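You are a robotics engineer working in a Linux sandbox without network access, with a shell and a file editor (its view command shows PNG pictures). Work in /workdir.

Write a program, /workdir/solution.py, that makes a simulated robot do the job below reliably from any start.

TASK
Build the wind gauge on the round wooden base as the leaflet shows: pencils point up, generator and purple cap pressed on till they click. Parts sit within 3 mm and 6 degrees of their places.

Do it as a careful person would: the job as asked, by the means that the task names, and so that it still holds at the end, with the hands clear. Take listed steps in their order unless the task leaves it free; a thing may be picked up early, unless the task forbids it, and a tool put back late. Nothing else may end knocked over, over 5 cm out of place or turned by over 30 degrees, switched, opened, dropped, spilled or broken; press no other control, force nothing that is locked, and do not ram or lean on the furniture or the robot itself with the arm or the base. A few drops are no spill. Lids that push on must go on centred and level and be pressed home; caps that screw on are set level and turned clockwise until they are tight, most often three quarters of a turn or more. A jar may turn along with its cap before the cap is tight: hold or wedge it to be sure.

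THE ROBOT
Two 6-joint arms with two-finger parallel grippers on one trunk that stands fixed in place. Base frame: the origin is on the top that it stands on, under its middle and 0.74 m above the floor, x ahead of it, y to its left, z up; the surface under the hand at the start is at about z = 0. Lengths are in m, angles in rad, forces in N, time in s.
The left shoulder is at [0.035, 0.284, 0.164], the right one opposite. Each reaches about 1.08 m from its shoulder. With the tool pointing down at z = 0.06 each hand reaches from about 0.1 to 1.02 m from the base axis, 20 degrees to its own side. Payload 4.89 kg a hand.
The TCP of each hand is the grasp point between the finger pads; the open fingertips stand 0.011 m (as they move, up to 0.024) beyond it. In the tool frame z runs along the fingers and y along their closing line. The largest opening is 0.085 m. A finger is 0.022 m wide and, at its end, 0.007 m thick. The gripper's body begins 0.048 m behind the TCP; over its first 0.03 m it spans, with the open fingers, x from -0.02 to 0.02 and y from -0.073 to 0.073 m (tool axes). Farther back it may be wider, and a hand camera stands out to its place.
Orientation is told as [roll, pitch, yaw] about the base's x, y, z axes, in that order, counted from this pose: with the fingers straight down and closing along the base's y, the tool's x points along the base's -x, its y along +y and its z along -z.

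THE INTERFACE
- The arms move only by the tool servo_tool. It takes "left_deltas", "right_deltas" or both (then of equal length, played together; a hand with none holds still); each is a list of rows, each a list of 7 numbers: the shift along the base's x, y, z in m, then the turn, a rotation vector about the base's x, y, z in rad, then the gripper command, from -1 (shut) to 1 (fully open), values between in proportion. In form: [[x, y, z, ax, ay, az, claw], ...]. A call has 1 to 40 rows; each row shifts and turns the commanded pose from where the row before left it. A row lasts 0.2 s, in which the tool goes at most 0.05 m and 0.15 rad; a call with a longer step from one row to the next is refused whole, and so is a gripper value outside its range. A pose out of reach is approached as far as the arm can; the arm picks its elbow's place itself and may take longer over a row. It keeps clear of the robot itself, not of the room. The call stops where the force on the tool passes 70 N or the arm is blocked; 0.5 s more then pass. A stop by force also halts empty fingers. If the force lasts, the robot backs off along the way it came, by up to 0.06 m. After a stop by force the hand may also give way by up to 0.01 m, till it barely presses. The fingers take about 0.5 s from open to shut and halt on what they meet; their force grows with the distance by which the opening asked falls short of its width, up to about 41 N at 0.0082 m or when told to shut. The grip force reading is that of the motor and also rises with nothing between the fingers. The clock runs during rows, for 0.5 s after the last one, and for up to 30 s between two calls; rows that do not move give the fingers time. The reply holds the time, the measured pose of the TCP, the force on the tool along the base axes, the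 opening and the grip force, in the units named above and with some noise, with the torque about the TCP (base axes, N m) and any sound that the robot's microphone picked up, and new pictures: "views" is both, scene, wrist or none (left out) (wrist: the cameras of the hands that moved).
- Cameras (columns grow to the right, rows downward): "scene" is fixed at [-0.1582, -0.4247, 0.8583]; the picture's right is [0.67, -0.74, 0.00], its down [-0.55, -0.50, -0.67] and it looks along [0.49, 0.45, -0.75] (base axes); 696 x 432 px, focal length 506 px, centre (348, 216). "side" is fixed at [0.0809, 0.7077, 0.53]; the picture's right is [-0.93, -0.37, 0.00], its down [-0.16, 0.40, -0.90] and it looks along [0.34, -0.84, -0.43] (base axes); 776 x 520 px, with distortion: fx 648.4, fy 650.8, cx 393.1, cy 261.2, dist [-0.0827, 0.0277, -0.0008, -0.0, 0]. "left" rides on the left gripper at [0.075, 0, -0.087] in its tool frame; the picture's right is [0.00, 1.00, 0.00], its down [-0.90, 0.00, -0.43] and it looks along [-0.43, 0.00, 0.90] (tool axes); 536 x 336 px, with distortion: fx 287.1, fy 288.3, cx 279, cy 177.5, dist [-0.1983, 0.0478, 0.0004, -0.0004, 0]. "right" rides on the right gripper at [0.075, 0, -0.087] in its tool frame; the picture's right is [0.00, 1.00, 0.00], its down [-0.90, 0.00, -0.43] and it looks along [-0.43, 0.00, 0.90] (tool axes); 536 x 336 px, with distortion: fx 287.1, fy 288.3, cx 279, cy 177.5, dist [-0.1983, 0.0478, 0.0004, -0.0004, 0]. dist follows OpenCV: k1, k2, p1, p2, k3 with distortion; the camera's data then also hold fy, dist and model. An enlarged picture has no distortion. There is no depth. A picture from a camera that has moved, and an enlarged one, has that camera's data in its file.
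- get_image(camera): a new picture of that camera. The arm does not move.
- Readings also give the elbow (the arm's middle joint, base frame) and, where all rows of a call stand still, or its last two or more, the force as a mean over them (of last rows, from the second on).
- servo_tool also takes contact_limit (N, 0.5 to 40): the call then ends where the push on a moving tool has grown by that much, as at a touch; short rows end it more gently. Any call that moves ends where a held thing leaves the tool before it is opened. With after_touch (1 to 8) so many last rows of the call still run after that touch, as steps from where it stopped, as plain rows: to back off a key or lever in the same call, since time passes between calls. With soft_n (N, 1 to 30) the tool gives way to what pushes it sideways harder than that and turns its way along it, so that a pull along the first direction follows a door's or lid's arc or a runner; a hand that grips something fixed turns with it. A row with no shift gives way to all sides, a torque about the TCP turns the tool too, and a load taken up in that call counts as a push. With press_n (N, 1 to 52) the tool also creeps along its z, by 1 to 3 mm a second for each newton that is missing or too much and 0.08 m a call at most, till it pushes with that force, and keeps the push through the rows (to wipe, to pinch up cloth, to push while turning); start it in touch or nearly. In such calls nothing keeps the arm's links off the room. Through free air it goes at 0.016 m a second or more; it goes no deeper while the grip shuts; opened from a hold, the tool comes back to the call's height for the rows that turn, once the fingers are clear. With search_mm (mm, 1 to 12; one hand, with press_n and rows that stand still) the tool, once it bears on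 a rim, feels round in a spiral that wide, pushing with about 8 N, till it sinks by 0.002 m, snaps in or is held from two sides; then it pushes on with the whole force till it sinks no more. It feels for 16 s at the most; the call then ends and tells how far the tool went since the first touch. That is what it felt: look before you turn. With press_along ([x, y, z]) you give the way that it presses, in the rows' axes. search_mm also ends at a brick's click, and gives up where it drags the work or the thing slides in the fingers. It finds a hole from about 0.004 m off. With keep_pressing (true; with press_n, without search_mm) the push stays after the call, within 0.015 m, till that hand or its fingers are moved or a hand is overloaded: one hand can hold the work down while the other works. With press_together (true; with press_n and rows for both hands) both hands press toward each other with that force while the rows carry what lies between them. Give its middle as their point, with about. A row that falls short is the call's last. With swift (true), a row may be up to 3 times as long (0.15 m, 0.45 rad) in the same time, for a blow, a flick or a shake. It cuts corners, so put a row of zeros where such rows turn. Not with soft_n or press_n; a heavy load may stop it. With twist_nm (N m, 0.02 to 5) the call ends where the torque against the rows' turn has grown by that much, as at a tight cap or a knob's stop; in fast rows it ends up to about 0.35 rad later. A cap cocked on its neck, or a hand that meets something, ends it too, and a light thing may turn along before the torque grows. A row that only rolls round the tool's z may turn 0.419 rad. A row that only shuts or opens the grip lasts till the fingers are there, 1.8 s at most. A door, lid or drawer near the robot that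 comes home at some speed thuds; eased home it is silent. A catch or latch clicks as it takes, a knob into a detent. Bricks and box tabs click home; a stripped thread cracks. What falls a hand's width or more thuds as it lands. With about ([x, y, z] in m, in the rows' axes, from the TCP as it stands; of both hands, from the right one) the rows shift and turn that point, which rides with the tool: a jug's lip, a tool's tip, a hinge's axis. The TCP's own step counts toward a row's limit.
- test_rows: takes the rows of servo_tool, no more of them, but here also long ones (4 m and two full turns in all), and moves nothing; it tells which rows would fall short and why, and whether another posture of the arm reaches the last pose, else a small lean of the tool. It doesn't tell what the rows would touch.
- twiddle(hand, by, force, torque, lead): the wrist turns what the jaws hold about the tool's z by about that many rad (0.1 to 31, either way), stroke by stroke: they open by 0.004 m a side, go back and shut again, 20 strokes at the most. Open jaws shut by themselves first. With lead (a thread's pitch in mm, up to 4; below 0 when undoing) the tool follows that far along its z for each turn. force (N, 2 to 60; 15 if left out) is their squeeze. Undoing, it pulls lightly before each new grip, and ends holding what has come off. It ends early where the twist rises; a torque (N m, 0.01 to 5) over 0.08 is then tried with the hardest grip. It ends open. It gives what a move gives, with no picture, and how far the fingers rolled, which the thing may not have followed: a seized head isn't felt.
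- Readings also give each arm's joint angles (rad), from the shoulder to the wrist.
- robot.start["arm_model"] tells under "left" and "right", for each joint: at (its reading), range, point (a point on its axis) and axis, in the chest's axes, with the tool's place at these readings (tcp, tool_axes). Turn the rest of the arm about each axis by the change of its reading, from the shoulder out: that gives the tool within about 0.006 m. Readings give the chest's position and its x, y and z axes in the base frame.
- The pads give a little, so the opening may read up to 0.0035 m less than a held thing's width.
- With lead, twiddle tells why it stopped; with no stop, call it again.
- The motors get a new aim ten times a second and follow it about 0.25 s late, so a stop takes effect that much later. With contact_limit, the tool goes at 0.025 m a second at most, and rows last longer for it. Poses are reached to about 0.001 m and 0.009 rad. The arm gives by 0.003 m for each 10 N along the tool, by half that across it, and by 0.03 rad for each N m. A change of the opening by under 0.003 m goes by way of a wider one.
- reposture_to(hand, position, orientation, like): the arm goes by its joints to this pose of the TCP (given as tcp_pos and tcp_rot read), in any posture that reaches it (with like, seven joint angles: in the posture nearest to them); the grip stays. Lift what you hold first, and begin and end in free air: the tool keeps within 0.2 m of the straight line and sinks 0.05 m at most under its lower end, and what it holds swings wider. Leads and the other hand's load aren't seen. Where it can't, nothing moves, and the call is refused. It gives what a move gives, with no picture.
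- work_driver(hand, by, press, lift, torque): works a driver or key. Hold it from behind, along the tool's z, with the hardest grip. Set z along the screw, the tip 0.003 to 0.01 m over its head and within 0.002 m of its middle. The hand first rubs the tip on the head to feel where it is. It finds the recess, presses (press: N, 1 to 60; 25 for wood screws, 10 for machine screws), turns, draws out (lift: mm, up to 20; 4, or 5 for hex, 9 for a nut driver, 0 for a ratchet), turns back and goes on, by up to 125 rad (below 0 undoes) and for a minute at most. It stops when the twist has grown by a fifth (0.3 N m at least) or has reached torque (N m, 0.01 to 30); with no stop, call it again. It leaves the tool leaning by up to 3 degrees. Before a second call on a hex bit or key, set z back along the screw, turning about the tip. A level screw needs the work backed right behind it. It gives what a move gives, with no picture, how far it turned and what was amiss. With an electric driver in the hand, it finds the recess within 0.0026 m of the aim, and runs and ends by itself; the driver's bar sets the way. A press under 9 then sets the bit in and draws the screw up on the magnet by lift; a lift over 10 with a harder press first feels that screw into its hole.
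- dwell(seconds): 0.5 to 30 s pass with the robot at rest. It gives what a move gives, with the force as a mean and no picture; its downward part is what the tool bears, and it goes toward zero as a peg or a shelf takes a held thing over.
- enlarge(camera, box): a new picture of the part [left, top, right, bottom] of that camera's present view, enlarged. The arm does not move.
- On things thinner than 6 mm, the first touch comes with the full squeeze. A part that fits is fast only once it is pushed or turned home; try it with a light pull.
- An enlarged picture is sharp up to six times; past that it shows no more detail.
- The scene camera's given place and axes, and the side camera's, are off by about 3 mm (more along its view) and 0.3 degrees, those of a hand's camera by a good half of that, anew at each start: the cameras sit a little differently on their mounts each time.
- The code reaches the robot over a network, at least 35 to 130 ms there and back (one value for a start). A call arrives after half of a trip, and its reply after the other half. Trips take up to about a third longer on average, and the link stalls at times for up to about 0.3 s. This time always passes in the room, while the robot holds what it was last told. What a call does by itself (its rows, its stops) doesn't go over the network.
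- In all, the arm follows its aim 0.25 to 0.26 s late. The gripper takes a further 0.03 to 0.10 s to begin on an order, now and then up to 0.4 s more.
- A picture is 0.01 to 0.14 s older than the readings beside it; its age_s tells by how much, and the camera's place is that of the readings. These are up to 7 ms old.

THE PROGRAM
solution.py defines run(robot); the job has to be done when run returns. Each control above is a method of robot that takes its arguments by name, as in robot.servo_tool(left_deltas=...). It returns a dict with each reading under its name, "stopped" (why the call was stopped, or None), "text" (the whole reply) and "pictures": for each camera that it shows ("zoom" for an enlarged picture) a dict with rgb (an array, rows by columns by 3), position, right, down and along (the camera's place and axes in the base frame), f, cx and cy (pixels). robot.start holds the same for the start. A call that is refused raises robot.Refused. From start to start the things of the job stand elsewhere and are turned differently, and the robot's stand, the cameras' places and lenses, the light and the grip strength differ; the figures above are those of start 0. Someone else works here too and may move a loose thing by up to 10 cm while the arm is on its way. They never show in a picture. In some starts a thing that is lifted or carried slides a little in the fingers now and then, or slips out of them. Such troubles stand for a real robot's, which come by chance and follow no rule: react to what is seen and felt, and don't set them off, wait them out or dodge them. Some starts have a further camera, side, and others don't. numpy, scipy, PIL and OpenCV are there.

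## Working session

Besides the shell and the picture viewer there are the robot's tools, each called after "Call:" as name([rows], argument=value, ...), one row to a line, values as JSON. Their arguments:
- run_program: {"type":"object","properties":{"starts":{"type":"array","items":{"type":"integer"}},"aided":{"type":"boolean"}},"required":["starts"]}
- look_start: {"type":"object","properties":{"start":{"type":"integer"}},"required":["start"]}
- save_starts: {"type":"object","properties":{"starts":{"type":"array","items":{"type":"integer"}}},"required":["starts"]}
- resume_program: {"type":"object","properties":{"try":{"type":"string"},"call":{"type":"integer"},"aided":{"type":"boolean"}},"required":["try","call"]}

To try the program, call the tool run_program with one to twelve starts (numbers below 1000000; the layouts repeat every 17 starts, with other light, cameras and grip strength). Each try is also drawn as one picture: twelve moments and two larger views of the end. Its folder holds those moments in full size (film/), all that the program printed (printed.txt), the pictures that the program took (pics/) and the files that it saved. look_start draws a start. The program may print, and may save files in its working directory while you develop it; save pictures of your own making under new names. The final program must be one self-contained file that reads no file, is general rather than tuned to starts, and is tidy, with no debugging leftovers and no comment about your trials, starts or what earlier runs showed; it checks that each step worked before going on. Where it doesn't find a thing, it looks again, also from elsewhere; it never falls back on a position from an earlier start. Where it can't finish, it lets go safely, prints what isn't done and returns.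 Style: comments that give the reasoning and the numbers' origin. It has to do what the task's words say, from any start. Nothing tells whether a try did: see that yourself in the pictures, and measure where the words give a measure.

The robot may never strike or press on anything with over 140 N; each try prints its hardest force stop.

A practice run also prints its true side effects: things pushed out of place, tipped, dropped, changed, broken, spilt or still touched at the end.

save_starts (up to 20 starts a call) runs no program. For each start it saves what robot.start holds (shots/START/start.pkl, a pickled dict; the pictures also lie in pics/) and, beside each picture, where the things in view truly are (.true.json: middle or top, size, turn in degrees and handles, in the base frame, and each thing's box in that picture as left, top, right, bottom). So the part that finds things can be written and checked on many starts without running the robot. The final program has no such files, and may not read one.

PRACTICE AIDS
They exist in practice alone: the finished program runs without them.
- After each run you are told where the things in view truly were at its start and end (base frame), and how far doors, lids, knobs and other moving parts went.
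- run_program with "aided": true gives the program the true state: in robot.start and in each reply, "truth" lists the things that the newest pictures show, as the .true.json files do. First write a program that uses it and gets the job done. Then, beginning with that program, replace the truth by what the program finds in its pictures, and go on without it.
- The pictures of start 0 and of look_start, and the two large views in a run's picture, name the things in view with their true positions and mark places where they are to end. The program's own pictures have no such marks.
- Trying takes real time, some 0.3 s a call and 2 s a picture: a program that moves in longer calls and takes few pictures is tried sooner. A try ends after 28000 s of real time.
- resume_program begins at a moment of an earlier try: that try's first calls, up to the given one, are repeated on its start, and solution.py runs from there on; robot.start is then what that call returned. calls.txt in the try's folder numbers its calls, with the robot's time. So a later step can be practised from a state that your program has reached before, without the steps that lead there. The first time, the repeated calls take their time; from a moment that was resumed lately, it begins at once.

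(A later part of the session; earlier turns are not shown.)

```bash
cd /workdir; cat src/10_head.py src/20_shapes.py src/30_parts.py
```

```text
"""Build the wind gauge of the leaflet with two arms and their hand cameras.

Every part is modelled as a solid. The program finds the parts by matching the solids' edges
to enlarged pictures, plans each grip and path against a model of the room, measures how a
part sits in the fingers, lowers it into place under force control and then checks by eye
that it is where the leaflet wants it. A step that fails is tried again from a new look.

Lengths are in metres, except in the outlines of solids, which are in millimetres.
A pose is a 4 x 4 matrix.
"""
import itertools
from contextlib import suppress
from copy import copy
from dataclasses import dataclass, replace
from functools import cached_property, lru_cache

import cv2
import numpy as np
from scipy.spatial import ConvexHull
from scipy.spatial.transform import Rotation

MM = 0.001
DEG = np.pi / 180
X, Y, Z = np.eye(3)
HANDS = ("left", "right")


class Setback(Exception):
    """A step did not work out, but may be tried again."""


# --------------------------------------------------------------------------------------------
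# Poses

def frame(rotation=np.eye(3), origin=(0, 0, 0)):
    pose = np.eye(4)
    pose[:3, :3], pose[:3, 3] = rotation, origin
    return pose


def shift(x=0.0, y=0.0, z=0.0):
    return frame(origin=(x, y, z))


def turn(axis, angle=1.0):
    return frame(Rotation.from_rotvec(np.multiply(axis, angle)).as_matrix())


def inverse(pose):
    return frame(pose[:3, :3].T, -pose[:3, :3].T @ pose[:3, 3])


def carry(pose, points):
    return np.asarray(points) @ pose[:3, :3].T + pose[:3, 3]


def length(vectors):
    return np.sqrt(np.einsum("...i,...i", vectors, vectors))


def unit(vectors):
    vectors = np.asarray(vectors, float)
    return vectors / np.maximum(length(vectors), 1e-12)[..., None]


def angle_between(a, b):
    return np.arccos(np.clip(unit(a) @ unit(b), -1, 1))


def heading(vector):
    return np.arctan2(vector[1], vector[0])


def slanted(tilt, bearing):
    """The direction that leans from the vertical by a tilt, towards a bearing; both in degrees."""
    return turn(Z, bearing * DEG)[:3, :3] @ turn(Y, tilt * DEG)[:3, 2]


def swing(a, b):
    """The shortest turn that takes direction a to direction b."""
    axis = np.cross(a, b)
    if length(axis) < 1e-9:
        axis = np.cross(a, X if abs(unit(a)[0]) < 0.9 else Y)
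    return turn(unit(axis), angle_between(a, b))


def difference(start, end):
    """The shift and the rotation vector, both in the base's axes, from one pose to another."""
    twist = Rotation.from_matrix(end[:3, :3] @ start[:3, :3].T).as_rotvec()
    return np.r_[end[:3, 3] - start[:3, 3], twist]


def moved(pose, step):
    """The pose after a shift, or after a step as difference() gives it."""
    rotation = turn(step[3:])[:3, :3] @ pose[:3, :3] if len(step) == 6 else pose[:3, :3]
    return frame(rotation, pose[:3, 3] + step[:3])


def box_distance(offsets, half):
    """Signed distance to boxes of the given half sizes, from offsets to their middles."""
    beyond = np.abs(offsets) - half
    return length(np.maximum(beyond, 0)) + np.minimum(beyond.max(-1), 0)


def box_crossing(offsets, ways, half):
    """After how many of its ways a ray enters and leaves a box, from an offset to its middle."""
    ways = np.where(ways == 0, 1e-12, ways)
    middle, spread = -offsets / ways, half / np.abs(ways)
    return np.maximum((middle - spread).max(-1), 0), (middle + spread).min(-1)


# --------------------------------------------------------------------------------------------
# Solids

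def arc(radius, first, last, centre=(0, 0), step=6):
    """Points on a circle between two angles, in degrees."""
    angles = np.linspace(first, last, int(abs(last - first) / step) + 2) * DEG
    return list(np.add(centre, radius * np.c_[np.cos(angles), np.sin(angles)]))


def circle(radius, centre=(0, 0)):
    return arc(radius, 0, 360, centre, step=12)[:-1]


def rectangle(x0, x1, y0, y1):
    return [(x0, y0), (x1, y0), (x1, y1), (x0, y1)]


def repeated(points, times):
    """A piece of outline, repeated round the origin."""
    turns = [turn(Z, 2 * np.pi * i / times)[:2, :2] for i in range(times)]
    return [rotation @ point for rotation in turns for point in points]


class Solid:
    """Outlines swept along z over a span (a prism) or, without a span, round z (as on a lathe).

    An outline runs anticlockwise round the material, so clockwise round a hole.
    """
    CELL = 0.1 * MM     # of the map of depths
    SPACING = 1.0 * MM  # of the points on edges and faces
    SHARP = 20 * DEG    # a lesser bend in an outline is part of a curve

    def __init__(self, outlines, span=None, place=np.eye(4)):
        self.outlines = [np.array(outline, float) * MM for outline in outlines]
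        self.span = None if span is None else np.array(span) * MM
        self.place, self.unplace = place, inverse(place)
        self.map_depths()
        self.sheets, creases = [], []
        for outline in self.outlines:
            creases += self.sweep_outline(outline)
        self.creases = self.placed(*map(np.concatenate, zip(*creases)))

    def placed(self, points, *directions):
        return [carry(self.place, points)] + [d @ self.place[:3, :3].T for d in directions]

    def map_depths(self):
        corners = np.concatenate(self.outlines)
        self.low = corners.min(0) - MM
        mask = np.zeros(np.ceil((corners.max(0) + MM - self.low) / self.CELL).astype(int)[::-1],
                        np.uint8)
        cv2.fillPoly(mask, [np.int32((outline - self.low) / self.CELL * 16)
                            for outline in self.outlines], 1, shift=4)
        if self.span is None:  # the axis is no surface
            axis = max(0, round(-self.low[0] / self.CELL))
            mask[:, :axis] = mask[:, axis + 1:axis + 2]
        self.depths = cv2.distanceTransform(mask, cv2.DIST_L2, 5) * self.CELL

    def depth(self, points):
        """How far the points lie inside the solid; zero outside."""
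        local = carry(self.unplace, points)
        if self.span is None:
            a, b = np.hypot(local[..., 0], local[..., 1]), local[..., 2]
        else:
            a, b = local[..., 0], local[..., 1]
        rows, columns = self.depths.shape
        depth = self.depths[np.clip((b - self.low[1]) / self.CELL + 0.5, 0, rows - 1).astype(int),
                            np.clip((a - self.low[0]) / self.CELL + 0.5, 0, columns - 1).astype(int)]
        if self.span is not None:
            ends = np.minimum(local[..., 2] - self.span[0], self.span[1] - local[..., 2])
            depth = np.clip(ends, 0, depth)
        return depth

    def sweep(self, points, normals, count):
        """Points, normals and the sweep's direction, each as an array [point, station, 3]."""
        a, b, na, nb = (v[:, None] + np.zeros(count) for v in (*points.T, *normals.T))
        if self.span is None:
            angles = (np.arange(count) + 0.5) * 2 * np.pi / count
            cos, sin = np.cos(angles) + 0 * a, np.sin(angles) + 0 * a
            swept = (a * cos, a * sin, b), (na * cos, na * sin, nb), (-sin, cos, 0 * a)
        else:
            heights = self.span[0] + (np.arange(count) + 0.5) / count * np.ptp(self.span)
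            swept = (a, b, heights + 0 * a), (na, nb, 0 * a), (0 * a, 0 * a, 1 + 0 * a)
        return [np.stack(v, -1) for v in swept]

    def sweep_outline(self, outline):
        """Keep the outline's surface; return its creases as points, normals and tangents."""
        sides = np.roll(outline, -1, 0) - outline
        outward = unit(sides[:, ::-1] * (1, -1))
        before = np.roll(outward, 1, 0)
        sharp = np.sum(outward * before, 1) < np.cos(self.SHARP)
        counts = np.ceil(length(sides) / self.SPACING - 0.01).astype(int)
        side = np.repeat(np.arange(len(sides)), counts)
        share = np.concatenate([(np.arange(n) + 0.5) / n for n in counts])
        points, normals = outline[side] + share[:, None] * sides[side], outward[side]
        if self.span is None:  # the axis is no surface
            normals[points[:, 0] < 1e-6] = 0
        following = np.roll(side, -1)
        smooth = (following == side) | ~sharp[following]

        def stations(radius):
            way = 2 * np.pi * radius if self.span is None else np.ptp(self.span)
            return int(np.ceil(way / self.SPACING))

        count = max(stations(outline[:, 0].max()), 48 if self.span is None else 1)
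        self.sheets.append((*self.placed(*self.sweep(points, normals, count)[:2]), smooth))
        creases = []
        for corner, normal in zip(outline[sharp], unit(outward + before)[sharp]):
            if stations(corner[0]) > 0:
                creases.append([v[0] for v in self.sweep(corner[None], normal[None],
                                                         stations(corner[0]))])
        for height, facing in zip(() if self.span is None else self.span, (-1, 1)):
            ones = np.ones(len(points))
            creases.append([np.c_[points, height * ones], unit(np.c_[normals, facing * ones]),
                            np.c_[-normals[:, 1], normals[:, 0], 0 * ones]])
        return creases

    def contours(self, eye):
        """Where the curved faces turn away from the eye: points, normals and tangents."""
        found = []
        for points, normals, smooth in self.sheets:
            facing = np.einsum("ijk,ijk->ij", normals, eye - points)
            for axis, allowed in ((0, smooth[:, None]), (1, self.span is None)):
                i, j = np.nonzero((facing * np.roll(facing, -1, axis) < 0) & allowed)
                k, m = (i + 1 - axis) % facing.shape[0], (j + axis) % facing.shape[1]
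                share = (facing[i, j] / (facing[i, j] - facing[k, m]))[:, None]
                found.append([v[i, j] + share * (v[k, m] - v[i, j]) for v in (points, normals)])
        points, normals = map(np.concatenate, zip(*found))
        return points, unit(normals), unit(np.cross(normals, eye - points))

    def surface(self):
        """Points and normals all over the solid."""
        found = [(p.reshape(-1, 3), n.reshape(-1, 3)) for p, n, _ in self.sheets]
        found.append(self.creases[:2])
        if self.span is not None:
            step = round(self.SPACING / self.CELL)
            flat = np.argwhere(self.depths[::step, ::step])[:, ::-1] * self.SPACING + self.low
            for height, facing in zip(self.span, (-1, 1)):
                found.append(self.placed(np.c_[flat, np.full(len(flat), height)],
                                         np.tile(facing * Z, (len(flat), 1))))
        return map(np.concatenate, zip(*found))


class Shape:
    """A union of solids."""

    def __init__(self, *solids):
        self.solids = solids
        points, normals = map(np.concatenate, zip(*(solid.surface() for solid in solids)))
        outside = ~self.holds(points + 0.3 * MM * normals)
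        points, normals = points[outside], normals[outside]
        self.low, self.high = points.min(0), points.max(0)
        self.middle, self.half = (self.low + self.high) / 2, (self.high - self.low) / 2
        _, spread = np.unique(np.round(points / (1.5 * MM)), axis=0, return_index=True)
        self.points, self.normals = points[spread], normals[spread]
        self.hull = self.points[ConvexHull(self.points).vertices] - self.middle
        creases = [np.concatenate(v) for v in zip(*(solid.creases for solid in solids))]
        # Where two solids join, a crease of one lies within a face of the other and doesn't show.
        side = np.cross(creases[1], creases[2])
        buried = sum(self.holds(creases[0] + 0.25 * MM * (creases[1] + 2 * sign * side), 0)
                     .astype(int) for sign in (-1, 0, 1))
        self.creases = [v[(buried == 0) | (buried == 2)] for v in creases]

    def holds(self, points, margin=0.15 * MM):
        return np.any([solid.depth(points) > margin for solid in self.solids], 0)

    def hides(self, points, eye):
        """Which of the points the shape hides from the eye, by steps along the lines of sight."""
        ways = unit(eye - points)
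        enter, leave = box_crossing(points - self.middle, ways, self.half)
        counts = np.maximum((leave - enter) / (0.7 * MM), 0).astype(int)
        ray = np.repeat(np.arange(len(points)), counts)
        steps = np.arange(len(ray)) - np.repeat(np.cumsum(counts) - counts, counts) + 0.5
        samples = points[ray] + (enter[ray] + 0.7 * MM * steps)[:, None] * ways[ray]
        return np.bincount(ray, self.holds(samples), len(points)) > 0

    def edges(self, eye):
        """The edges that show from the eye, as points, normals and tangents."""
        found = [self.creases] + [solid.contours(eye) for solid in self.solids]
        points, normals, tangents = map(np.concatenate, zip(*found))
        shown = length(np.cross(tangents, unit(eye - points))) > 0.35  # not seen end-on
        shown[shown] = ~self.hides((points + 0.1 * MM * normals)[shown], eye)
        return points[shown], normals[shown], tangents[shown]


def lathe(profile, place=np.eye(4)):
    return Solid([profile], None, place)


def prism(outline, z0, z1, place=np.eye(4), holes=()):
    return Solid([outline, *(hole[::-1] for hole in holes)], (z0, z1), place)


# --------------------------------------------------------------------------------------------
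# The kit. All sizes were measured in close-ups taken with the hand cameras. In its own frame a
# part stands as it does in the finished gauge, with z up from its underside.

POSTS = repeated([(0, 36)], 3)  # where the three pencils stand
ROUND = 24                      # a round part counts as having this many like sides


class Pinch:
    """Two opposite faces or lines of a part that the pads can close on.

    The patch that both pads touch is given by its middle and its half sizes across and along
    the way down. The cost says how much worse than the best such a hold is.
    """

    def __init__(self, closing, down, width, middle, across, along, cost=0.0):
        self.pose = frame(np.c_[np.cross(closing, down), closing, down], np.multiply(middle, MM))
        self.width, self.cost = width * MM, cost
        self.spots = MM * np.array([(x, 0, z) for x in np.linspace(-across, across, int(across) + 2)
                                    for z in np.linspace(-along, along, int(4 * along) + 2)])


def side_pinch(width, z0, z1, bearing=90, across=0, cost=0.0):
    """A pinch across a part's axis, between two heights; the bearing is in degrees."""
    return Pinch(turn(Z, bearing * DEG)[:3, 0], -Z, width, (0, 0, (z0 + z1) / 2), across, (z1 - z0) / 2, cost)


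class Kind:
    """A sort of thing: its colour, its shape, how often it repeats round z and how it is held."""

    def __init__(self, name, colours, solids, sides=1, pinches=(), reversible=False):
        self.name, self.solids = name, solids
        self.colour, *self.trimmings = colours.split()
        self.sides, self.pinches, self.reversible = sides, pinches, reversible

    @cached_property
    def shape(self):
        return Shape(*self.solids)

    @cached_property
    def symmetries(self):
        """The turns that leave the thing as it is."""
        turns = [turn(Z, 2 * np.pi * i / self.sides) for i in range(self.sides)]
        over = shift(*self.shape.middle) @ turn(Y, np.pi) @ shift(*-self.shape.middle)
        return np.array(turns + [each @ over for each in turns if self.reversible])

    def aligned(self, pose, like):
        """Among the poses that look like the given one, the nearest to another."""
        poses = pose @ self.symmetries
        pose = poses[np.argmax(np.einsum("nij,ij->n", poses[:, :3, :3], like[:3, :3]))]
        if self.sides == ROUND:
            pose = frame((swing(like[:3, 2], pose[:3, 2]) @ like)[:3, :3], pose[:3, 3])
        return pose


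def bevelled(half_width, bevel):
    """The section of a scoop's handle or tab: 14 high, with the lower corners cut."""
    side = [(half_width - bevel, -7), (half_width, bevel - 7), (half_width, 7)]
    return side + [(-x, y) for x, y in side[::-1]]


T_SLOT = [(10, -2.35), (5.4, -2.35), (5.4, -5.4), (0, -5.4), (0, 5.4), (5.4, 5.4), (5.4, 2.35), (10, 2.35)]
ALONG_X = frame(np.c_[Y, Z, X])

BASE = Kind("base", "wood blue", [
    lathe([(0, 0), (62, 0), (62, 11.4), (61.4, 12), (0, 12)]),
    *(lathe([(4.1, 12), (9, 12), (9, 32), (5.3, 32), (4.1, 30.8)], shift(*post * MM)) for post in POSTS)], 3)
SOCKETS = Kind("sockets", "blue", BASE.solids[1:], 3)
# A pencil is 6.9 across its flats and 8 across its corners; it turns by itself to suit the pads.
PENCIL = Kind("pencil", "yellow wood", [
    lathe([(0, 0), (3.75, 0), (3.75, 72), (0.1, 88), (0, 88)])], ROUND, [side_pinch(7.4, 1, 71, across=2)])
SLEEVE = Kind("sleeve", "green", [
    lathe([(4.3, 1), (5.4, 0), (7.45, 0), (7.45, 40), (5.4, 40), (4.3, 39)])], ROUND,
    [side_pinch(15, 1, 39)], reversible=True)
DECK = Kind("deck", "blue", [
    prism(repeated(arc(10, 0, 180, POSTS[0], 12) + arc(20, 120, 180, step=12), 3), 0, 8,
          holes=[circle(4.5, post) for post in POSTS]),
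    lathe([(12.3, 8), (16.3, 8), (16.3, 20), (13.3, 20), (12.3, 19)])], 3,
    [side_pinch(32.6, 9, 19.5, bearing) for bearing in (0, 15, 30, 45)]
    + [Pinch(X, -Z, 20, (0, 28, 4), 8, 3.5, cost=1.5)])
GENERATOR = Kind("generator", "metal", [
    lathe([(0, 0), (11.7, 0), (11.7, 4), (11.9, 4), (11.9, 25.4), (11.3, 26), (5, 26), (5, 27.5), (2, 27.5),
           (2, 61.5), (1, 62.5), (0, 62.5)])], ROUND,
    [side_pinch(24, 1, 25), side_pinch(4, 36, 61, cost=2)])
HUB = Kind("hub", "orange", [
    prism(repeated([(18, -8.9), (18, 8.9)], 4), 0, 3, holes=[circle(2.25)]),
    prism(repeated([(18, -8.9), *np.add(T_SLOT, (8, 0)), (18, 8.9)], 4), 3, 17, holes=[circle(2.25)])], 4,
    [side_pinch(36, 3, 16.5, across=8), side_pinch(38, 3, 16.5, 45, across=6)])
# A scoop's x points out from the hub, from the back of its tab, and its y out of the bowl's mouth.
SCOOP = Kind("scoop", "white", [
    prism(bevelled(5, 1.2), 0, 4.8, ALONG_X), prism(bevelled(2, 1.2), 4.8, 37.5, ALONG_X),
    lathe(arc(17, -90, 0) + [(17, 0.5), (16, 0.5)] + arc(16, 0, -90),
          shift(53.5 * MM, 2 * MM) @ turn(X, -90 * DEG))], 1,
    [Pinch(Y, -Z, 4, (23, 0, 0.5), 11, 5.5), Pinch(Z, -Y, 14, (2.4, 0, 0), 2.2, 3.8),
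     Pinch(Z, -Y, 14, (21, 0, 0), 12, 1, cost=0.5)]
    + [Pinch(turn(Y, angle * DEG)[:3, 2], -Y, 34, (53.5, 0.5, 0), 2, 2, cost=1) for angle in (-40, -20, 0, 20, 40)])
DISC = Kind("disc", "black", [
    lathe([(2.25, 1.1), (3.4, 0), (16.9, 0), (16.9, 8), (3.4, 8), (2.25, 6.9)])], ROUND,
    [side_pinch(34, 0.5, 7.5), Pinch(Z, -X, 8, (10, 0, 0), 8, 5, cost=1)], reversible=True)
CAP = Kind("cap", "purple", [
    lathe([(2.1, 1), (3.2, 0), (8, 0), *arc(2.5, 0, 90, (5.5, 12.5), 12), (0, 15), (0, 10), (2.1, 10)])], ROUND,
    [side_pinch(16, 3, 12.5)])
KIT = {"yellow": (PENCIL, 3), "green": (SLEEVE, 3), "blue": (DECK, 1), "metal": (GENERATOR, 1),
       "orange": (HUB, 1), "red": (SCOOP, 1), "white": (SCOOP, 3), "black": (DISC, 1), "purple": (CAP, 1)}

# The wooden fixtures on the mat, which the fingers have to keep clear of.
HOLDER = Kind("holder", "wood", [lathe([(5.2, 0), (10, 0), (10, 20), (5.2, 20)])], ROUND)
PEG = Kind("peg", "wood", [lathe([(0, 0), (3.3, 0), (3.3, 14.5), (0, 14.5)])], ROUND)
STAND = Kind("stand", "wood", [
    prism(rectangle(0, 42, -10, 10), 0, 14),
    prism([(0, -10), (16, -10), *np.add(T_SLOT, (6, 0)), (16, 10), (0, 10)], 14, 27)])
STOPS = Kind("stops", "wood", [prism(rectangle(-12, 12, -70, -63), 0, 7, turn(Z, angle * DEG))
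                               for angle in (0, 120, 240)], 3)


class Thing:
    """A part or a fixture, and where it is believed to be."""

    def __init__(self, kind, pose, colour=None, loose=False):
        self.kind, self.shape, self.pose = kind, kind.shape, pose
        self.colour, self.loose = colour or kind.colour, loose
        self.evidence = 0.0  # on which it was recognised

    @property
    def colours(self):
        return self.colour, *self.kind.trimmings

    @property
    def middle(self):
        return carry(self.pose, self.shape.middle)

    @property
    def radius(self):
        return length(self.shape.half)

    def box(self):
        return self.pose @ shift(*self.shape.middle), self.shape.half

    def corners(self, margin=0.0):
        signs = np.array(list(itertools.product((-1, 1), repeat=3)))
        return carry(self.pose, self.shape.middle + signs * (self.shape.half + margin))

    def points(self):
        return carry(self.pose, self.shape.points)

    def normals(self):
        return self.shape.normals @ self.pose[:3, :3].T
```

```bash
cd /workdir; cat src/40_arms.py src/48_room.py
```

```text
# --------------------------------------------------------------------------------------------
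# The robot's geometry

TOOL_DOWN = np.diag([-1.0, 1, -1])  # the tool's axes at roll = pitch = yaw = 0
FULL_OPENING = 0.085


def tip_reach(opening):
    """How far the fingertips stand beyond the TCP.

    The fingers swing on links 57.5 mm long; that gives the 11 to 24 mm of the robot's notes.
    """
    return np.sqrt(0.0575 ** 2 - (opening / 2 - 0.0057) ** 2) - 0.033


def gripper_boxes(opening):
    """The hand as boxes (middles, half sizes) in the tool frame, for y >= 0; the pad comes first.

    The sizes are from the robot's notes and from pictures that one hand took of the other.
    """
    y, z = opening / 2 / MM, tip_reach(opening) / MM
    limits = MM * np.array([
        (-11, 11, y, y + 7, z - 38, z),                    # pad
        (-8, 8, y + 6, y + 14, z - 38, z - 6),             # its backing
        (-15, 15, y, y + 20, z - 48, z - 33),              # knuckle
        (-20, 20, y + 1, y + 34, z - 58, z - 41),          # links
        (-20, 20, y + 1, max(55, y + 34), -50, z - 58),
        (-20, 20, -1, max(68, y + 31), -100, -48),         # palm and cranks
        (-38, 38, -1, 38, -150, -100),                     # body
        (-55, -30, -1, 17, -119, -80),                     # connector
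        (63, 101, -1, 16, -115, -80),                      # camera
        (38, 70, -1, 5, -126, -100)])                      # its stalk
    return (limits[:, ::2] + limits[:, 1::2]) / 2, (limits[:, 1::2] - limits[:, ::2]) / 2


def gripper_distance(points, opening):
    """The distance of points in the tool frame to the hand."""
    middles, halves = gripper_boxes(opening)
    folded = np.array(points)
    folded[..., 1] = np.abs(folded[..., 1])
    return box_distance(folded[..., None, :] - middles, halves).min(-1)


@lru_cache(None)
def gripper_points(opening):
    """Points along the edges of the hand's boxes, in the tool frame."""
    grid = np.array(list(itertools.product(np.linspace(-1, 1, 9), repeat=3)))
    wires = grid[np.sum(np.abs(grid) == 1, 1) >= 2]
    points = np.concatenate([middle + half * wires for middle, half in zip(*gripper_boxes(opening))])
    return np.r_[points, points * (1, -1, 1)]


class Arm:
    """Kinematics of one arm, and a chain of balls that wraps it.

    The lengths are those of robot.start["arm_model"]. The left arm is the mirror image of the
    right one, so all is worked out for a right arm and mirrored. The joint that never moves
    is left out.
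    """
    UPPER, FORE, SIDE, WRIST, TOOL = 0.425, 0.392, 0.134, 0.1, 0.242
    # Within the joints' ranges; the fifth keeps 22 degrees from where the wrist's axes line up.
    LIMITS = np.array([(-2.8, 2.8), (-1.5, 1.8), (0.3, 2.8), (-1.0, 4.6), (0.38, 2.76), (-3.0, 3.0)])
    HAND_BALLS = np.array([(0, 0, -0.242, 0.044), (0, 0, -0.27, 0.042), (0, 0, -0.205, 0.042),
                           (0, 0, -0.165, 0.042), (0, 0, -0.122, 0.044), (-0.04, 0, -0.1, 0.028),
                           (0.083, 0, -0.098, 0.025), (0, 0.04, -0.07, 0.035),
                           (0, -0.04, -0.07, 0.035), (0, 0.025, -0.03, 0.03),
                           (0, -0.025, -0.03, 0.03), (0, 0.018, 0.006, 0.022),
                           (0, -0.018, 0.006, 0.022)])
    LINK_BALLS, SHOULDER_BALLS = 31, 3
    COLUMN = slice(0, 4)          # the balls of the base, which stay put
    INNER = slice(0, 14)          # base, shoulder and upper arm
    FOREARM = slice(18, 25)
    OUTER = slice(26, None)       # wrist and hand
    HAND = slice(-9, None)
    LINKS = slice(0, -9)
    # The robot keeps its own parts further apart than they need; found with test_rows.
    SHYNESS = MM * np.repeat([16, 20, 20, 26, 6, 0], [4, 3, 7, 4, 20, 7])

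    def __init__(self, start, hand):
        self.base = np.add(start["arm_model"][hand]["point"][0], start["chest position"])
        self.mirror = np.array([1, -1 if hand == "left" else 1, 1])

    def joints(self, poses):
        """The joint angles for tool poses, elbow up; NaN where there are none within limits."""
        poses = np.reshape(poses, (-1, 4, 4))
        axes = poses[:, :3, :3] * self.mirror * self.mirror[:, None]
        wrist = (poses[:, :3, 3] - self.base) * self.mirror - self.TOOL * axes[:, :, 2]
        with np.errstate(invalid="ignore"):
            radius = np.hypot(wrist[:, 0], wrist[:, 1])
            pan = np.arctan2(wrist[:, 1], wrist[:, 0]) - np.arcsin(self.SIDE / radius)
            rest = Rotation.from_rotvec(np.nan_to_num(-pan)[:, None] * Z).as_matrix() @ axes @ TOOL_DOWN
            pitch = np.arctan2(rest[:, 0, 2], rest[:, 2, 2])
            ahead = np.sqrt(radius ** 2 - self.SIDE ** 2) - self.WRIST * np.cos(pitch)
            up = wrist[:, 2] + self.WRIST * np.sin(pitch)
            elbow = np.arccos((ahead ** 2 + up ** 2 - self.UPPER ** 2 - self.FORE ** 2)
                              / (2 * self.UPPER * self.FORE))
            lift = np.arctan2(ahead, up) - np.arctan2(self.FORE * np.sin(elbow),
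                                                      self.UPPER + self.FORE * np.cos(elbow))
            joints = np.c_[pan, lift, elbow, lift + elbow - pitch,
                           np.arccos(np.clip(-rest[:, 1, 2], -1, 1)),
                           -np.arctan2(rest[:, 1, 0], rest[:, 1, 1])]
        joints[~np.all((joints > self.LIMITS[:, 0]) & (joints < self.LIMITS[:, 1]), 1)] = np.nan
        return joints

    def skeleton(self, joints):
        """Tool poses; and elbow, first wrist joint, the link after it and the arm plane's normal."""
        pan, lift, elbow, bend, tilt, roll = np.reshape(joints, (-1, 6)).T
        pitch = lift + elbow - bend
        ahead = np.c_[np.cos(pan), np.sin(pan), 0 * pan]
        side = np.cross(Z, ahead) * self.mirror

        def link(angle):
            return (np.sin(angle)[:, None] * ahead + np.cos(angle)[:, None] * Z) * self.mirror

        middle = self.base + self.UPPER * link(lift)
        wrist = middle + self.FORE * link(lift + elbow)
        onward = link(pitch + np.pi / 2)
        axes = (Rotation.from_rotvec(pan[:, None] * Z)
                * Rotation.from_euler("YXZ", np.c_[pitch, np.pi / 2 - tilt, -roll])).as_matrix()
        poses = np.tile(np.eye(4), (len(pan), 1, 1))
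        poses[:, :3, :3] = axes @ TOOL_DOWN * self.mirror * self.mirror[:, None]
        poses[:, :3, 3] = wrist + self.SIDE * side + self.WRIST * onward + self.TOOL * poses[:, :3, 2]
        return poses, middle, wrist, onward, side

    def tool(self, joints):
        return self.skeleton(joints)[0]

    def balls(self, joints):
        """Centres [posture, ball, 3] and radii of the balls round the arm."""
        poses, elbow, wrist, onward, side = self.skeleton(joints)
        base = self.base + 0 * side
        chain = [(base - 0.13 * Z, 0.078)] + [(base + z * Z, 0.068) for z in (-0.07, -0.02, 0.025)]
        chain += [(base + s * side, 0.066) for s in (0.06, 0.11, 0.155)]
        chain += [(base + 0.138 * side + s * (elbow - base), 0.06 if s < 0.2 else 0.054)
                  for s in np.arange(1, 8) / 8]
        chain += [(elbow + s * side, 0.066) for s in (0.155, 0.1, 0.05, 0.007)]
        chain += [(elbow + 0.007 * side + s * (wrist - elbow), 0.047) for s in np.arange(1, 8) / 8]
        chain += [(wrist + s * side, 0.045) for s in (-0.015, 0.03, 0.08, 0.134)]
        chain += [(wrist + self.SIDE * side + s * onward, 0.044) for s in (-0.022, 0.05)]
        hand = np.einsum("nij,kj->nki", poses[:, :3, :3], self.HAND_BALLS[:, :3]) + poses[:, None, :3, 3]
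        centres, radii = zip(*chain)
        return np.concatenate([np.stack(centres, 1), hand], 1), np.r_[radii, self.HAND_BALLS[:, 3]]

    @classmethod
    def shy(cls, centres, radii):
        """The balls as large as the robot takes them to be when it keeps clear of itself."""
        return centres, radii + cls.SHYNESS[:len(radii)]

    def own_clearance(self, centres, radii):
        """How far wrist and hand keep from the rest of their own arm."""
        pairs = (self.OUTER, self.INNER), (self.HAND, self.FOREARM)
        return np.min([ball_gap((centres[:, a], radii[a]), (centres[:, b], radii[b]))
                       for a, b in pairs], 0)


def pooled(centres, radii):
    """The balls of several postures as those of one."""
    return centres.reshape(1, -1, 3), np.tile(radii, len(centres))


def ball_gap(one, other):
    """The least gap between two sets of balls, for each posture."""
    apart = length(one[0][:, :, None] - other[0][:, None])
    return (apart - one[1][:, None] - other[1]).min((1, 2))


# --------------------------------------------------------------------------------------------
# The room

MAT_TOP = 0.012


def block(x0, x1, y0, y1, z0, z1):
    """A box along the axes, as the pose of its middle and its half sizes."""
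    return (shift((x0 + x1) / 2, (y0 + y1) / 2, (z0 + z1) / 2),
            np.array([x1 - x0, y1 - y0, z1 - z0]) / 2)


# The robot's camera mast, in the base frame; measured in the fixed cameras' pictures.
MAST = [block(-0.08, 0.08, -0.045, 0.045, 0, 0.12), block(-0.22, -0.08, -0.08, 0.08, 0.74, 0.92),
        (shift(-0.08, 0, 0.44) @ turn(Y, -13 * DEG), np.array([0.025, 0.025, 0.36]))]

# The mat and the furniture, from the foot of the tower; measured likewise.
MAT = block(-0.14, 0.15, -0.333, 0.327, 0, MAT_TOP)
FURNITURE = [block(0.055, 0.5, -1, 1, 0.645, 0.9),          # shelf with its lamp
             block(0.055, 0.5, -0.76, -0.55, 0.44, 0.7),    # its brackets
             block(0.055, 0.5, 0.67, 0.74, 0.44, 0.7),
             block(0.405, 0.6, -1, 1, -1, 1),               # back wall
             block(-1, 1, -1, -0.745, -1, 1),               # side wall
             block(-0.145, 0.205, -0.74, -0.465, 0, 0.09),  # bin
             block(-0.155, 0.07, 0.347, 0.74, 0, 0.03),     # tray
             block(-0.13, 0.05, 0.42, 0.72, 0, 0.06),       # the cloths in it
             block(0.17, 0.4, 0.45, 0.74, 0, 0.08),         # goggles
             block(0.2, 0.4, -0.74, -0.55, 0, 0.025)]       # calculator


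# Until they have been measured: where the leaflet may stand, and where parts may be.
ANY_LEAFLET = shift(0.165) @ turn(Y, 30 * DEG) @ shift(0.05, 0, 0.15), np.array([0.05, 0.36, 0.16])
ANY_PARTS = [block(-0.15, 0.2, -0.37, 0.37, 0, 0.076), block(-0.075, 0.055, 0.105, 0.125, 0, 0.1)]


class Boxes:
    """Obstacles as boxes."""

    def __init__(self, boxes):
        self.unplace = np.array([inverse(pose) for pose, _ in boxes])
        self.halves = np.array([half for _, half in boxes])

    def offsets(self, points):
        """The points as seen from each box."""
        return (np.reshape(points, (-1, 3)) @ self.unplace[:, :3, :3].reshape(-1, 3).T
                ).reshape(*np.shape(points)[:-1], len(self.halves), 3) + self.unplace[:, :3, 3]

    def distance(self, points):
        return box_distance(self.offsets(points), self.halves).min(-1)

    def free_share(self, starts, ends):
        """What share of each straight way lies before the first box."""
        offsets = self.offsets(starts)
        enter, leave = box_crossing(offsets, self.offsets(ends) - offsets, self.halves)
        return np.where(enter < leave, enter, 1).min(-1, initial=1)


class World:
    """What is known of the bench."""

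    def __init__(self):
        self.things = []
        self.foot = None     # of the tower, on the bench
        self.leaflet = ANY_LEAFLET
        self.unseen = ANY_PARTS
        self.last_seen = {}  # for each colour, where a part of it went missing

    def furnish(self, base):
        """Enter the tower's base and the fixtures, which are fixed on the mat round it."""
        self.foot = base.pose[:3, 3] * (1, 1, 0)
        places = [(kind, x, y) for kind, y in ((HOLDER, 0.115), (PEG, 0.17)) for x in (-0.065, -0.01, 0.045)]
        places += [(STAND, -0.008, -0.112 - 0.058 * i) for i in range(4)]
        self.things = [base, Thing(STOPS, base.pose)] + [
            Thing(kind, shift(*self.foot) @ shift(x, y, MAT_TOP)) for kind, x, y in places]
        # Until a look shows otherwise, each holder counts as having its pencil.
        self.things += [Thing(PENCIL, thing.pose, loose=True) for thing in self.things if thing.kind is HOLDER]

    def loose(self, colour=None):
        return [thing for thing in self.things if thing.loose and colour in (None, thing.colour)]

    def forget(self, part):
        self.things.remove(part)
        self.last_seen[part.colour] = part.middle

    def shortage(self, colour):
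        """How many of the kit's parts of a colour are not accounted for."""
        return KIT[colour][1] - sum(thing.colour == colour for thing in self.things)

    def near(self, spot, radius, without=()):
        return [thing for thing in self.things
                if thing not in without and length(thing.middle - spot) < radius + thing.radius]

    def furniture(self):
        return MAST + [(shift(*self.foot) @ pose, half) for pose, half in (*FURNITURE, self.leaflet)]

    def boxes(self, without=()):
        return (self.furniture() + [(shift(*self.foot) @ pose, half) for pose, half in self.unseen]
                + [thing.box() for thing in self.things if thing not in without])

    def work_area(self):
        """Spots all over the mat and the free bench round it."""
        spots = self.foot + np.mgrid[-0.24:0.21:0.03, -0.375:0.39:0.03, :1].reshape(3, -1).T
        spots[:, 2] = self.heights(spots)
        return spots[spots[:, 2] <= MAT_TOP + MM]

    def free_spots(self):
        """The spots on the mat that have the most room round them."""
        spots = self.work_area()
        room = np.minimum(Boxes(self.boxes()).distance(spots + 0.01 * Z), -2 * self.off_mat(spots))
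        return spots[np.argsort(-room)[:15]]

    def heights(self, spots):
        """The height of the bench, or of the mat or the low furniture on it, under the spots."""
        ground = np.reshape(spots, (-1, 3)) * (1, 1, 0)
        boxes = Boxes(self.furniture() + [(shift(*self.foot) @ MAT[0], MAT[1])])
        return 0.4 * (1 - boxes.free_share(ground + 0.4 * Z, ground))

    def floor(self, spots):
        """The height of the mat or the bench alone under the spots."""
        return MAT_TOP * (self.off_mat(spots) < 0)

    def ground(self, eye, spot):
        """Where the line of sight through a spot meets the floor, or else the tower."""
        points = np.linspace(eye, eye + (spot - eye) * (self.floor(spot) - eye[2]) / (spot - eye)[2], 300)
        hits = np.arange(300) == 299
        for thing in self.things:
            if not thing.loose and length((thing.pose[:3, 3] - self.foot)[:2]) < 0.05:
                hits |= thing.shape.holds(carry(inverse(thing.pose), points))
        return points[np.argmax(hits)]

    def off_mat(self, spots):
        return box_distance((spots - self.foot - MAT[0][:3, 3])[..., :2], MAT[1][:2])

    def meeting_spots(self):
        """Places where a part may change hands: low over the mat, so that a slip does no harm."""
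        spots = self.foot + np.array([(x, y, 0.13) for x in (-0.06, 0.0, 0.06)
                                      for y in (-0.26, -0.2, -0.14, 0.14, 0.2, 0.26)])
        return spots[np.argsort(np.abs(spots[:, 1]))[:12]]

    def points_near(self, spot, without=()):
        """Points on all that a hand at the spot might touch; they lie closest under the fingers."""
        ground = np.concatenate([
            np.mgrid[-reach:reach:step, -reach:reach:step, :1].reshape(3, -1).T
            for reach, step in ((0.05, 1.5 * MM), (0.2, 6 * MM))]) + spot
        ground[:, 2] = self.heights(ground)
        points = np.concatenate([ground] + [thing.points() for thing in self.near(spot, 0.2, without)])
        # Hands come from above, so the highest points matter most: keep one for each cell.
        points = points[np.argsort(-points[:, 2])]
        cells = np.round(points / (1.5 * MM, 1.5 * MM, 4 * MM)).astype(int) @ (1 << 40, 1 << 20, 1)
        return points[np.unique(cells, return_index=True)[1]]
```

```bash
cd /workdir; cat src/50_rig.py
```

```text
# --------------------------------------------------------------------------------------------
# Moving the arms

def other(hand):
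    return HANDS[hand == "left"]


def line(start, end, step=0.01):
    """Poses along the straight way from start to end, without the start."""
    way = difference(start, end)
    count = int(np.ceil(max(length(way[:3]) / step, length(way[3:]) / (4 * step), 1e-6)))
    return [moved(start, way * i / count) for i in range(1, count + 1)]


class Rig:
    """Both arms with their readings, their paths through the room and their cameras."""
    MARGIN = 0.02  # kept on the way, since the arms lag and cut corners
    LEAST = 0.004  # kept where they stop
    IDLE_OPENING = 0.044  # the widest that the balls round a hand take in

    def __init__(self, robot, world):
        self.robot, self.world, self.reading = robot, world, robot.start
        self.arms = {hand: Arm(robot.start, hand) for hand in HANDS}
        self.claws = dict.fromkeys(HANDS, 2 * self.IDLE_OPENING / FULL_OPENING - 1)
        self.loads = dict.fromkeys(HANDS)  # (thing, its pose in the tool frame)
        self.mounts = {hand: inverse(self.pose(hand)) @ camera_frame(robot.start["pictures"][hand])
                       for hand in HANDS}
        self.mount_errors = {hand: np.eye(4) for hand in HANDS}
        self.clicks = 0  # heard so far
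        self.random = np.random.default_rng(0)

    # Readings

    def pose(self, hand):
        axes = Rotation.from_euler("xyz", self.reading[hand + "_tcp_rot"]).as_matrix()
        return frame(axes @ TOOL_DOWN, self.reading[hand + "_tcp_pos"])

    def posture(self, hand):
        return np.delete(self.reading[hand + "_joint angles"], 2)

    def opening(self, hand):
        return self.reading[hand + "_opening"]

    def outline(self, hand):
        """What of an arm can hide things: its hand's pose and opening, and the balls round its links."""
        centres, radii = self.arms[hand].balls(self.posture(hand))
        return self.pose(hand), self.opening(hand), centres[0, Arm.LINKS], radii[Arm.LINKS]

    def listen(self, reply):
        self.clicks += "snap" in str(reply.get("heard"))
        return reply

    def note(self, reading):
        """Keep a reading; what the hands hold goes along with them."""
        self.reading = self.listen(reading)
        for hand, load in self.loads.items():
            if load:
                load[0].pose = self.pose(hand) @ load[1]

    def rest(self):
        self.note(self.robot.dwell(seconds=0.5))

    def check_load(self, hand):
        """Fingers that shut all the way have lost their part: the thinnest hold is 4 mm wide."""
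        if self.loads[hand] and self.opening(hand) < 1.5 * MM:
            (part, _), self.loads[hand] = self.loads[hand], None
            if not self.loads[other(hand)]:
                self.world.forget(part)
            raise Setback(f"the {part.kind.name} slipped out of the {hand} hand")

    # Plain moves

    def play(self, hand, poses, pause=0, **options):
        """Take a hand through the poses, a row for each. Tells why it stopped early, if it did."""
        poses = [self.pose(hand), *poses]
        steps = [difference(*pair) for pair in zip(poses, poses[1:])] + [np.zeros(6)] * pause
        rows = [[*map(float, step), self.claws[hand]] for step in steps]
        for first in range(0, len(rows), 40):
            self.note(self.robot.servo_tool(**{hand + "_deltas": rows[first:first + 40]}, **options))
            self.check_load(hand)
            if self.reading["stopped"] or "out of reach" in self.reading["text"]:
                return self.reading["stopped"] or "out of reach"
        return None

    def glide(self, hand, pose, step=0.01, wait=0, **options):
        """A straight move, by so much a row, after some rows at rest.

        With soft_n the arm lands within 0.3 mm, against 1 mm without; at 30 N it never gives way.
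        """
        now = self.pose(hand)
        return self.play(hand, [now] * wait + line(now, pose, step), pause=1, soft_n=30, **options)

    def feel_to(self, hand, pose, step=0.004, wait=0):
        """A slow straight move that ends at a touch. Tells whether it got there."""
        return not self.glide(hand, pose, step, wait, contact_limit=5)

    def trim(self, hand, pose, way, point, tolerance):
        """Bring a hand onto the line through a pose, until a point that rides with it is within tolerance.

        Rows that press land within 0.1 mm sideways; at 1 N the hand creeps on by 0.3 mm a row.
        """
        for _ in range(3):
            now = self.pose(hand)
            miss = carry(now @ inverse(pose), point) - point
            if length(np.cross(miss, way)) < tolerance and length(difference(now, pose)[3:]) < 0.6 * DEG:
                break
            self.play(hand, line(now, moved(pose, way * (miss @ way))), pause=1,
                      press_n=1, press_along=list(map(float, way)))

    def press(self, hand, way, force, most):
        """Push along a way with a force until the hand sinks no more, or has sunk by the most."""
        start, sunk = self.pose(hand)[:3, 3], [-1.0, 0.0]
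        while sunk[-2] + 0.3 * MM < sunk[-1] < most:
            stopped = self.play(hand, [], pause=6, press_n=force, press_along=list(map(float, way)))
            sunk.append(most if stopped else (self.pose(hand)[:3, 3] - start) @ way)

    def withdraw(self, hand, way, least=0.02):
        """Move straight along a way, at least so far, until the arm is in the clear."""
        poses = [moved(self.pose(hand), way * (least + more)) for more in np.arange(8) * 0.015]
        gaps = self.clearance(hand, self.arms[hand].joints(poses), self.obstacles(), self.posture(other(hand)))
        return self.glide(hand, poses[np.argmax(np.minimum(gaps, 3 * self.LEAST))])

    def order_fingers(self, hand, opening):
        """Set the opening that the next rows ask for."""
        self.claws[hand] = float(np.clip(2 * opening / FULL_OPENING - 1, -1, 1))

    def set_fingers(self, hand, opening):
        self.order_fingers(hand, opening)
        self.play(hand, [], pause=3)

    # Clearance

    def balls(self, hand, postures):
        """The balls round an arm and round what it holds."""
        centres, radii = self.arms[hand].balls(postures)
        if not self.loads[hand]:
            return centres, radii
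        thing, held = self.loads[hand]
        middles = self.arms[hand].tool(postures) @ np.r_[carry(held, thing.shape.middle), 1]
        return (np.concatenate([centres, middles[:, None, :3]], 1),
                np.r_[radii, length(thing.shape.half)])

    def obstacles(self, without=()):
        held = [load[0] for load in self.loads.values() if load]
        return Boxes(self.world.boxes([*held, *without]))

    def clearance(self, hand, postures, obstacles, beside=None, at_work=False):
        """For each posture, the least gap to the room, the arm itself and the other arm.

        Unless postures of the other arm are given beside, only its base counts. A hand at work
        is checked against the room more finely elsewhere.
        """
        postures = np.reshape(postures, (-1, 6))
        gaps = np.full(len(postures), -1.0)
        valid = ~np.isnan(postures[:, 0])
        if valid.any():
            centres, radii = self.balls(hand, postures[valid])
            bare = len(Arm.HAND_BALLS) + Arm.LINK_BALLS
            own = self.arms[hand].own_clearance(*Arm.shy(centres[:, :bare], radii[:bare]))
            # The shoulder has no choice but to swing a few millimetres over the bench's things.
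            far, reach = centres[:, Arm.COLUMN.stop:], radii[Arm.COLUMN.stop:]
            room = np.minimum(obstacles.distance(far), far[..., 2] - MAT_TOP) - reach
            room[:, :Arm.SHOULDER_BALLS] += self.MARGIN
            if at_work:
                room = room[:, :bare + Arm.HAND.start - Arm.COLUMN.stop]
            near, sizes = Arm.shy(*self.balls(other(hand), self.posture(other(hand)) if beside is None else beside))
            part = Arm.COLUMN if beside is None else slice(None)
            between = ball_gap(Arm.shy(centres, radii), pooled(near[:, part], sizes[part]))
            gaps[valid] = np.min([own, room.min(1), between], 0)
        return gaps

    def standoffs(self, hand, ways, obstacles):
        """For each way, given as poses back from a hold: the first that is in the clear, and a cost."""
        postures = self.arms[hand].joints(ways).reshape(*ways.shape[:2], 6)
        costs, found = self.strain(postures[:, 0]), np.full(len(ways), -1)
        least = self.clearance(hand, postures[:, 0], obstacles, at_work=True)
        for index in range(1, ways.shape[1]):
            smooth = np.abs(postures[:, index] - postures[:, 0]).max(1) < 1
            open_ = np.flatnonzero((found < 0) & (least > self.LEAST) & smooth)
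            found[open_[self.clearance(hand, postures[open_, index], obstacles) > 2 * self.LEAST]] = index - 1
        return found, np.where(found >= 0, costs + 0.1 * found + 0.008 / np.maximum(least, 1e-6), np.inf)

    @staticmethod
    def strain(postures):
        """A cost that grows as the joints near their limits."""
        spare = np.minimum(postures - Arm.LIMITS[:, 0], Arm.LIMITS[:, 1] - postures)
        return np.nan_to_num(np.sum(0.02 / (spare + 0.01), -1), nan=np.inf)

    def sight_gap(self, hand, postures, sights, part=slice(None)):
        """For each posture, how far an arm keeps from the lines of sight (eye, spot)."""
        if not len(sights):
            return np.ones(len(postures))
        points = np.concatenate([np.linspace(eye, spot, 10)[2:] for eye, spot in sights])
        centres, radii = self.arms[hand].balls(postures)
        return ball_gap((centres[:, part], radii[part]), (points[None], np.zeros(len(points))))

    # Paths

    def sweep(self, hand, start, end):
        """Postures on the straight way between two, and how far the hand has gone at each."""
        postures = np.linspace(start, end, int(np.abs(end - start).max() / 0.04) + 2)
        centres = self.arms[hand].balls(postures)[0]
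        return postures, np.r_[0, np.cumsum(length(np.diff(centres, axis=0)).max(1))]

    def route(self, hand, start, goal, beside):
        """A clear path as a list of postures: straight, or by way of one or two others."""
        arm, obstacles = self.arms[hand], self.obstacles()
        ends = self.clearance(hand, [start, goal], obstacles, beside)
        stops = [start, goal]
        for rise, pose in itertools.product((0.04, 0.08, 0.14, 0.2), arm.tool([start, goal])):
            stops += [arm.joints(shift(z=rise) @ pose)[0], arm.joints(pose @ shift(z=-rise))[0]]
        stops += list(np.clip(np.linspace(start, goal, 60)
                              + self.random.normal(0, (0.35, 0.25, 0.25, 0.3, 0.25, 0.3), (60, 6)),
                              *Arm.LIMITS.T))
        stops = np.array(stops)
        roomy = self.clearance(hand, stops[2:], obstacles, beside) > self.MARGIN
        stops = stops[np.r_[True, True, roomy]]

        @lru_cache(None)
        def clear(i, j):
            postures, gone = self.sweep(hand, stops[i], stops[j])
            needed = np.full(len(gone), self.MARGIN)
            if i == 0:  # a tight start or end may be left or neared by degrees
                needed = np.minimum(needed, ends[0] - 0.002 + 0.1 * gone)
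            if j == 1:
                needed = np.minimum(needed, ends[1] - 0.002 + 0.1 * (gone[-1] - gone))
            return np.all(self.clearance(hand, postures, obstacles, beside) >= needed)

        ways = range(2, len(stops))
        paths = [(0, 1)] + [(0, i, 1) for i in ways] + [(0, *ij, 1) for ij in itertools.permutations(ways, 2)]
        apart = length((stops[:, None] - stops) * (1, 1, 1, 0.5, 0.5, 0.25)) + 0.05
        for path in sorted(paths, key=lambda path: sum(apart[path[:-1], path[1:]])):
            if clear.cache_info().misses > 250:
                break
            if clear(*path[:2]) and clear(*path[-2:]) and (len(path) < 4 or clear(*path[1:3])):
                return stops[list(path)]
        return None

    def follow(self, hand, path):
        """Drive along a path of postures, at up to 0.03 m and 0.12 rad a row."""
        arm, poses = self.arms[hand], []
        for start, end in zip(path, path[1:]):
            fine = arm.tool(np.linspace(start, end, 41))
            steps = np.array([difference(*pair) for pair in zip(fine, fine[1:])])
            rows = np.r_[0, np.cumsum(np.max([length(steps[:, :3]) / 0.03, length(steps[:, 3:]) / 0.12,
                                              np.full(40, np.abs(end - start).max() / 40 / 0.13)], 0))]
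            # Easing into each corner keeps the lagging arm on the path.
            marks = np.r_[np.linspace(0, max(rows[-1] - 0.4, 0), int(rows[-1]) + 2)[1:], rows[-1]]
            shares = np.interp(marks, rows, np.linspace(0, 1, 41))
            poses += list(arm.tool(start + shares[:, None] * (end - start)))
        stopped = self.play(hand, poses, pause=2)
        miss = difference(self.pose(hand), poses[-1])
        if length(miss[:3]) > 0.012 or length(miss[3:]) > 0.06:
            raise Setback(f"the {hand} arm fell short of its goal: {stopped}")

    def retreats(self, hand):
        """Postures with the hand well above the bench and pointing down, nearest first."""
        now = self.posture(hand)
        bends = (-0.6, 2.25), (-0.55, 1.85), (-0.15, 1.85), (-0.75, 1.6)
        postures = np.array([(pan, lift, elbow, lift + elbow, np.pi / 2, now[5])
                             for pan in np.arange(-150, 76, 15) * DEG for lift, elbow in bends])
        postures = postures[self.clearance(hand, postures, self.obstacles()) > self.MARGIN]
        return postures[np.argsort(length((postures - now) * (1, 1, 1, 0.3, 0.3, 0)))]

    def aside(self, hand, busy, sights=()):
        """A posture that leaves room for the other arm's postures and its lines of sight, or None."""
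        postures = np.r_[[self.posture(hand)], self.retreats(hand)]
        gaps = ball_gap(Arm.shy(*self.balls(hand, postures)), pooled(*Arm.shy(*self.balls(other(hand), busy))))
        in_sight = self.sight_gap(hand, postures, sights) < 0.005
        for fit in (gaps > 1.5 * self.MARGIN) & ~in_sight, gaps > 1.5 * self.MARGIN, gaps > self.LEAST:
            if fit.any():
                return postures[np.argmax(fit)]
        return None

    def travel(self, goals, still=None):
        """Take both arms to their goal postures, one after the other. Tells whether there is a way."""
        orders = [[(hand, goals[hand]) for hand in order] for order in (list(goals), list(goals)[::-1])]
        for (first, goal), then in list(orders):  # or one steps back while the other passes
            step_back = self.aside(first, self.sweep(then[0], self.posture(then[0]), then[1])[0][::4])
            if step_back is not None and first != still:
                orders.append([(first, step_back), then, (first, goal)])
        for order in orders:
            now, paths = {hand: self.posture(hand) for hand in HANDS}, []
            for hand, goal in order:
                if np.abs(goal - now[hand]).max() > 0.004:
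                    paths.append((hand, self.route(hand, now[hand], goal, now[other(hand)])))
                    if paths[-1][1] is None:
                        break
                    now[hand] = goal
            else:
                for hand, path in paths:
                    self.follow(hand, path)
                return True
        return False

    def try_to_go(self, hand, pose, later):
        """Take a hand to a pose, with the other arm out of the way of that and of the later poses."""
        postures = self.arms[hand].joints([pose, *later])
        aside = None if np.isnan(postures).any() else self.aside(other(hand), postures)
        return aside is not None and self.travel({other(hand): aside, hand: postures[0]})

    def go(self, hand, pose, later=()):
        if not self.try_to_go(hand, pose, later):
            raise Setback(f"there is no clear way for the {hand} hand")

    def make_room(self, hand, poses):
        """Take the other arm aside, should it be in the way of a hand's poses."""
        idle, postures = other(hand), self.arms[hand].joints(poses)
        if not self.clearance(idle, self.posture(idle), self.obstacles(), postures)[0] > self.LEAST:
            self.go(hand, self.pose(hand), poses)

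    # Cameras

    def aim(self, hand, spot, way, distance, roll):
        """The tool pose whose camera sees the spot from that way, above the open fingers' tips."""
        sight = self.mounts[hand][:3, :3] @ unit([0, -0.22, 1])
        axes = swing(-Z, -way) @ turn(Z, roll) @ swing(TOOL_DOWN @ sight, -Z) @ frame(TOOL_DOWN)
        return shift(*(spot + distance * way)) @ axes @ shift(*-self.mounts[hand][:3, 3])

    def snap(self, hand, points=None):
        """An enlarged picture that takes in the points as far as the camera sees them, or all it sees."""
        lens = self.robot.start["pictures"][hand]
        low, high = np.zeros(2), np.array(lens["rgb"].shape[1::-1])
        if points is not None:
            pixels = lens_pixels(lens, carry(inverse(self.pose(hand) @ self.mounts[hand]), points))
            first, last = np.clip([pixels.min(0), pixels.max(0)], 0, high)
            half = np.maximum((last - first) / 2, high / 12)  # six times is the sharpest
            middle = np.clip((first + last) / 2, half, high - half)
            low, high = middle - half, middle + half
        reply = self.listen(self.robot.enlarge(camera=hand, box=[round(v) for v in (*low, *high)]))
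        return View(reply["pictures"]["zoom"], hand, self.mounts[hand], self.mount_errors[hand], list(map(self.outline, HANDS)))
```

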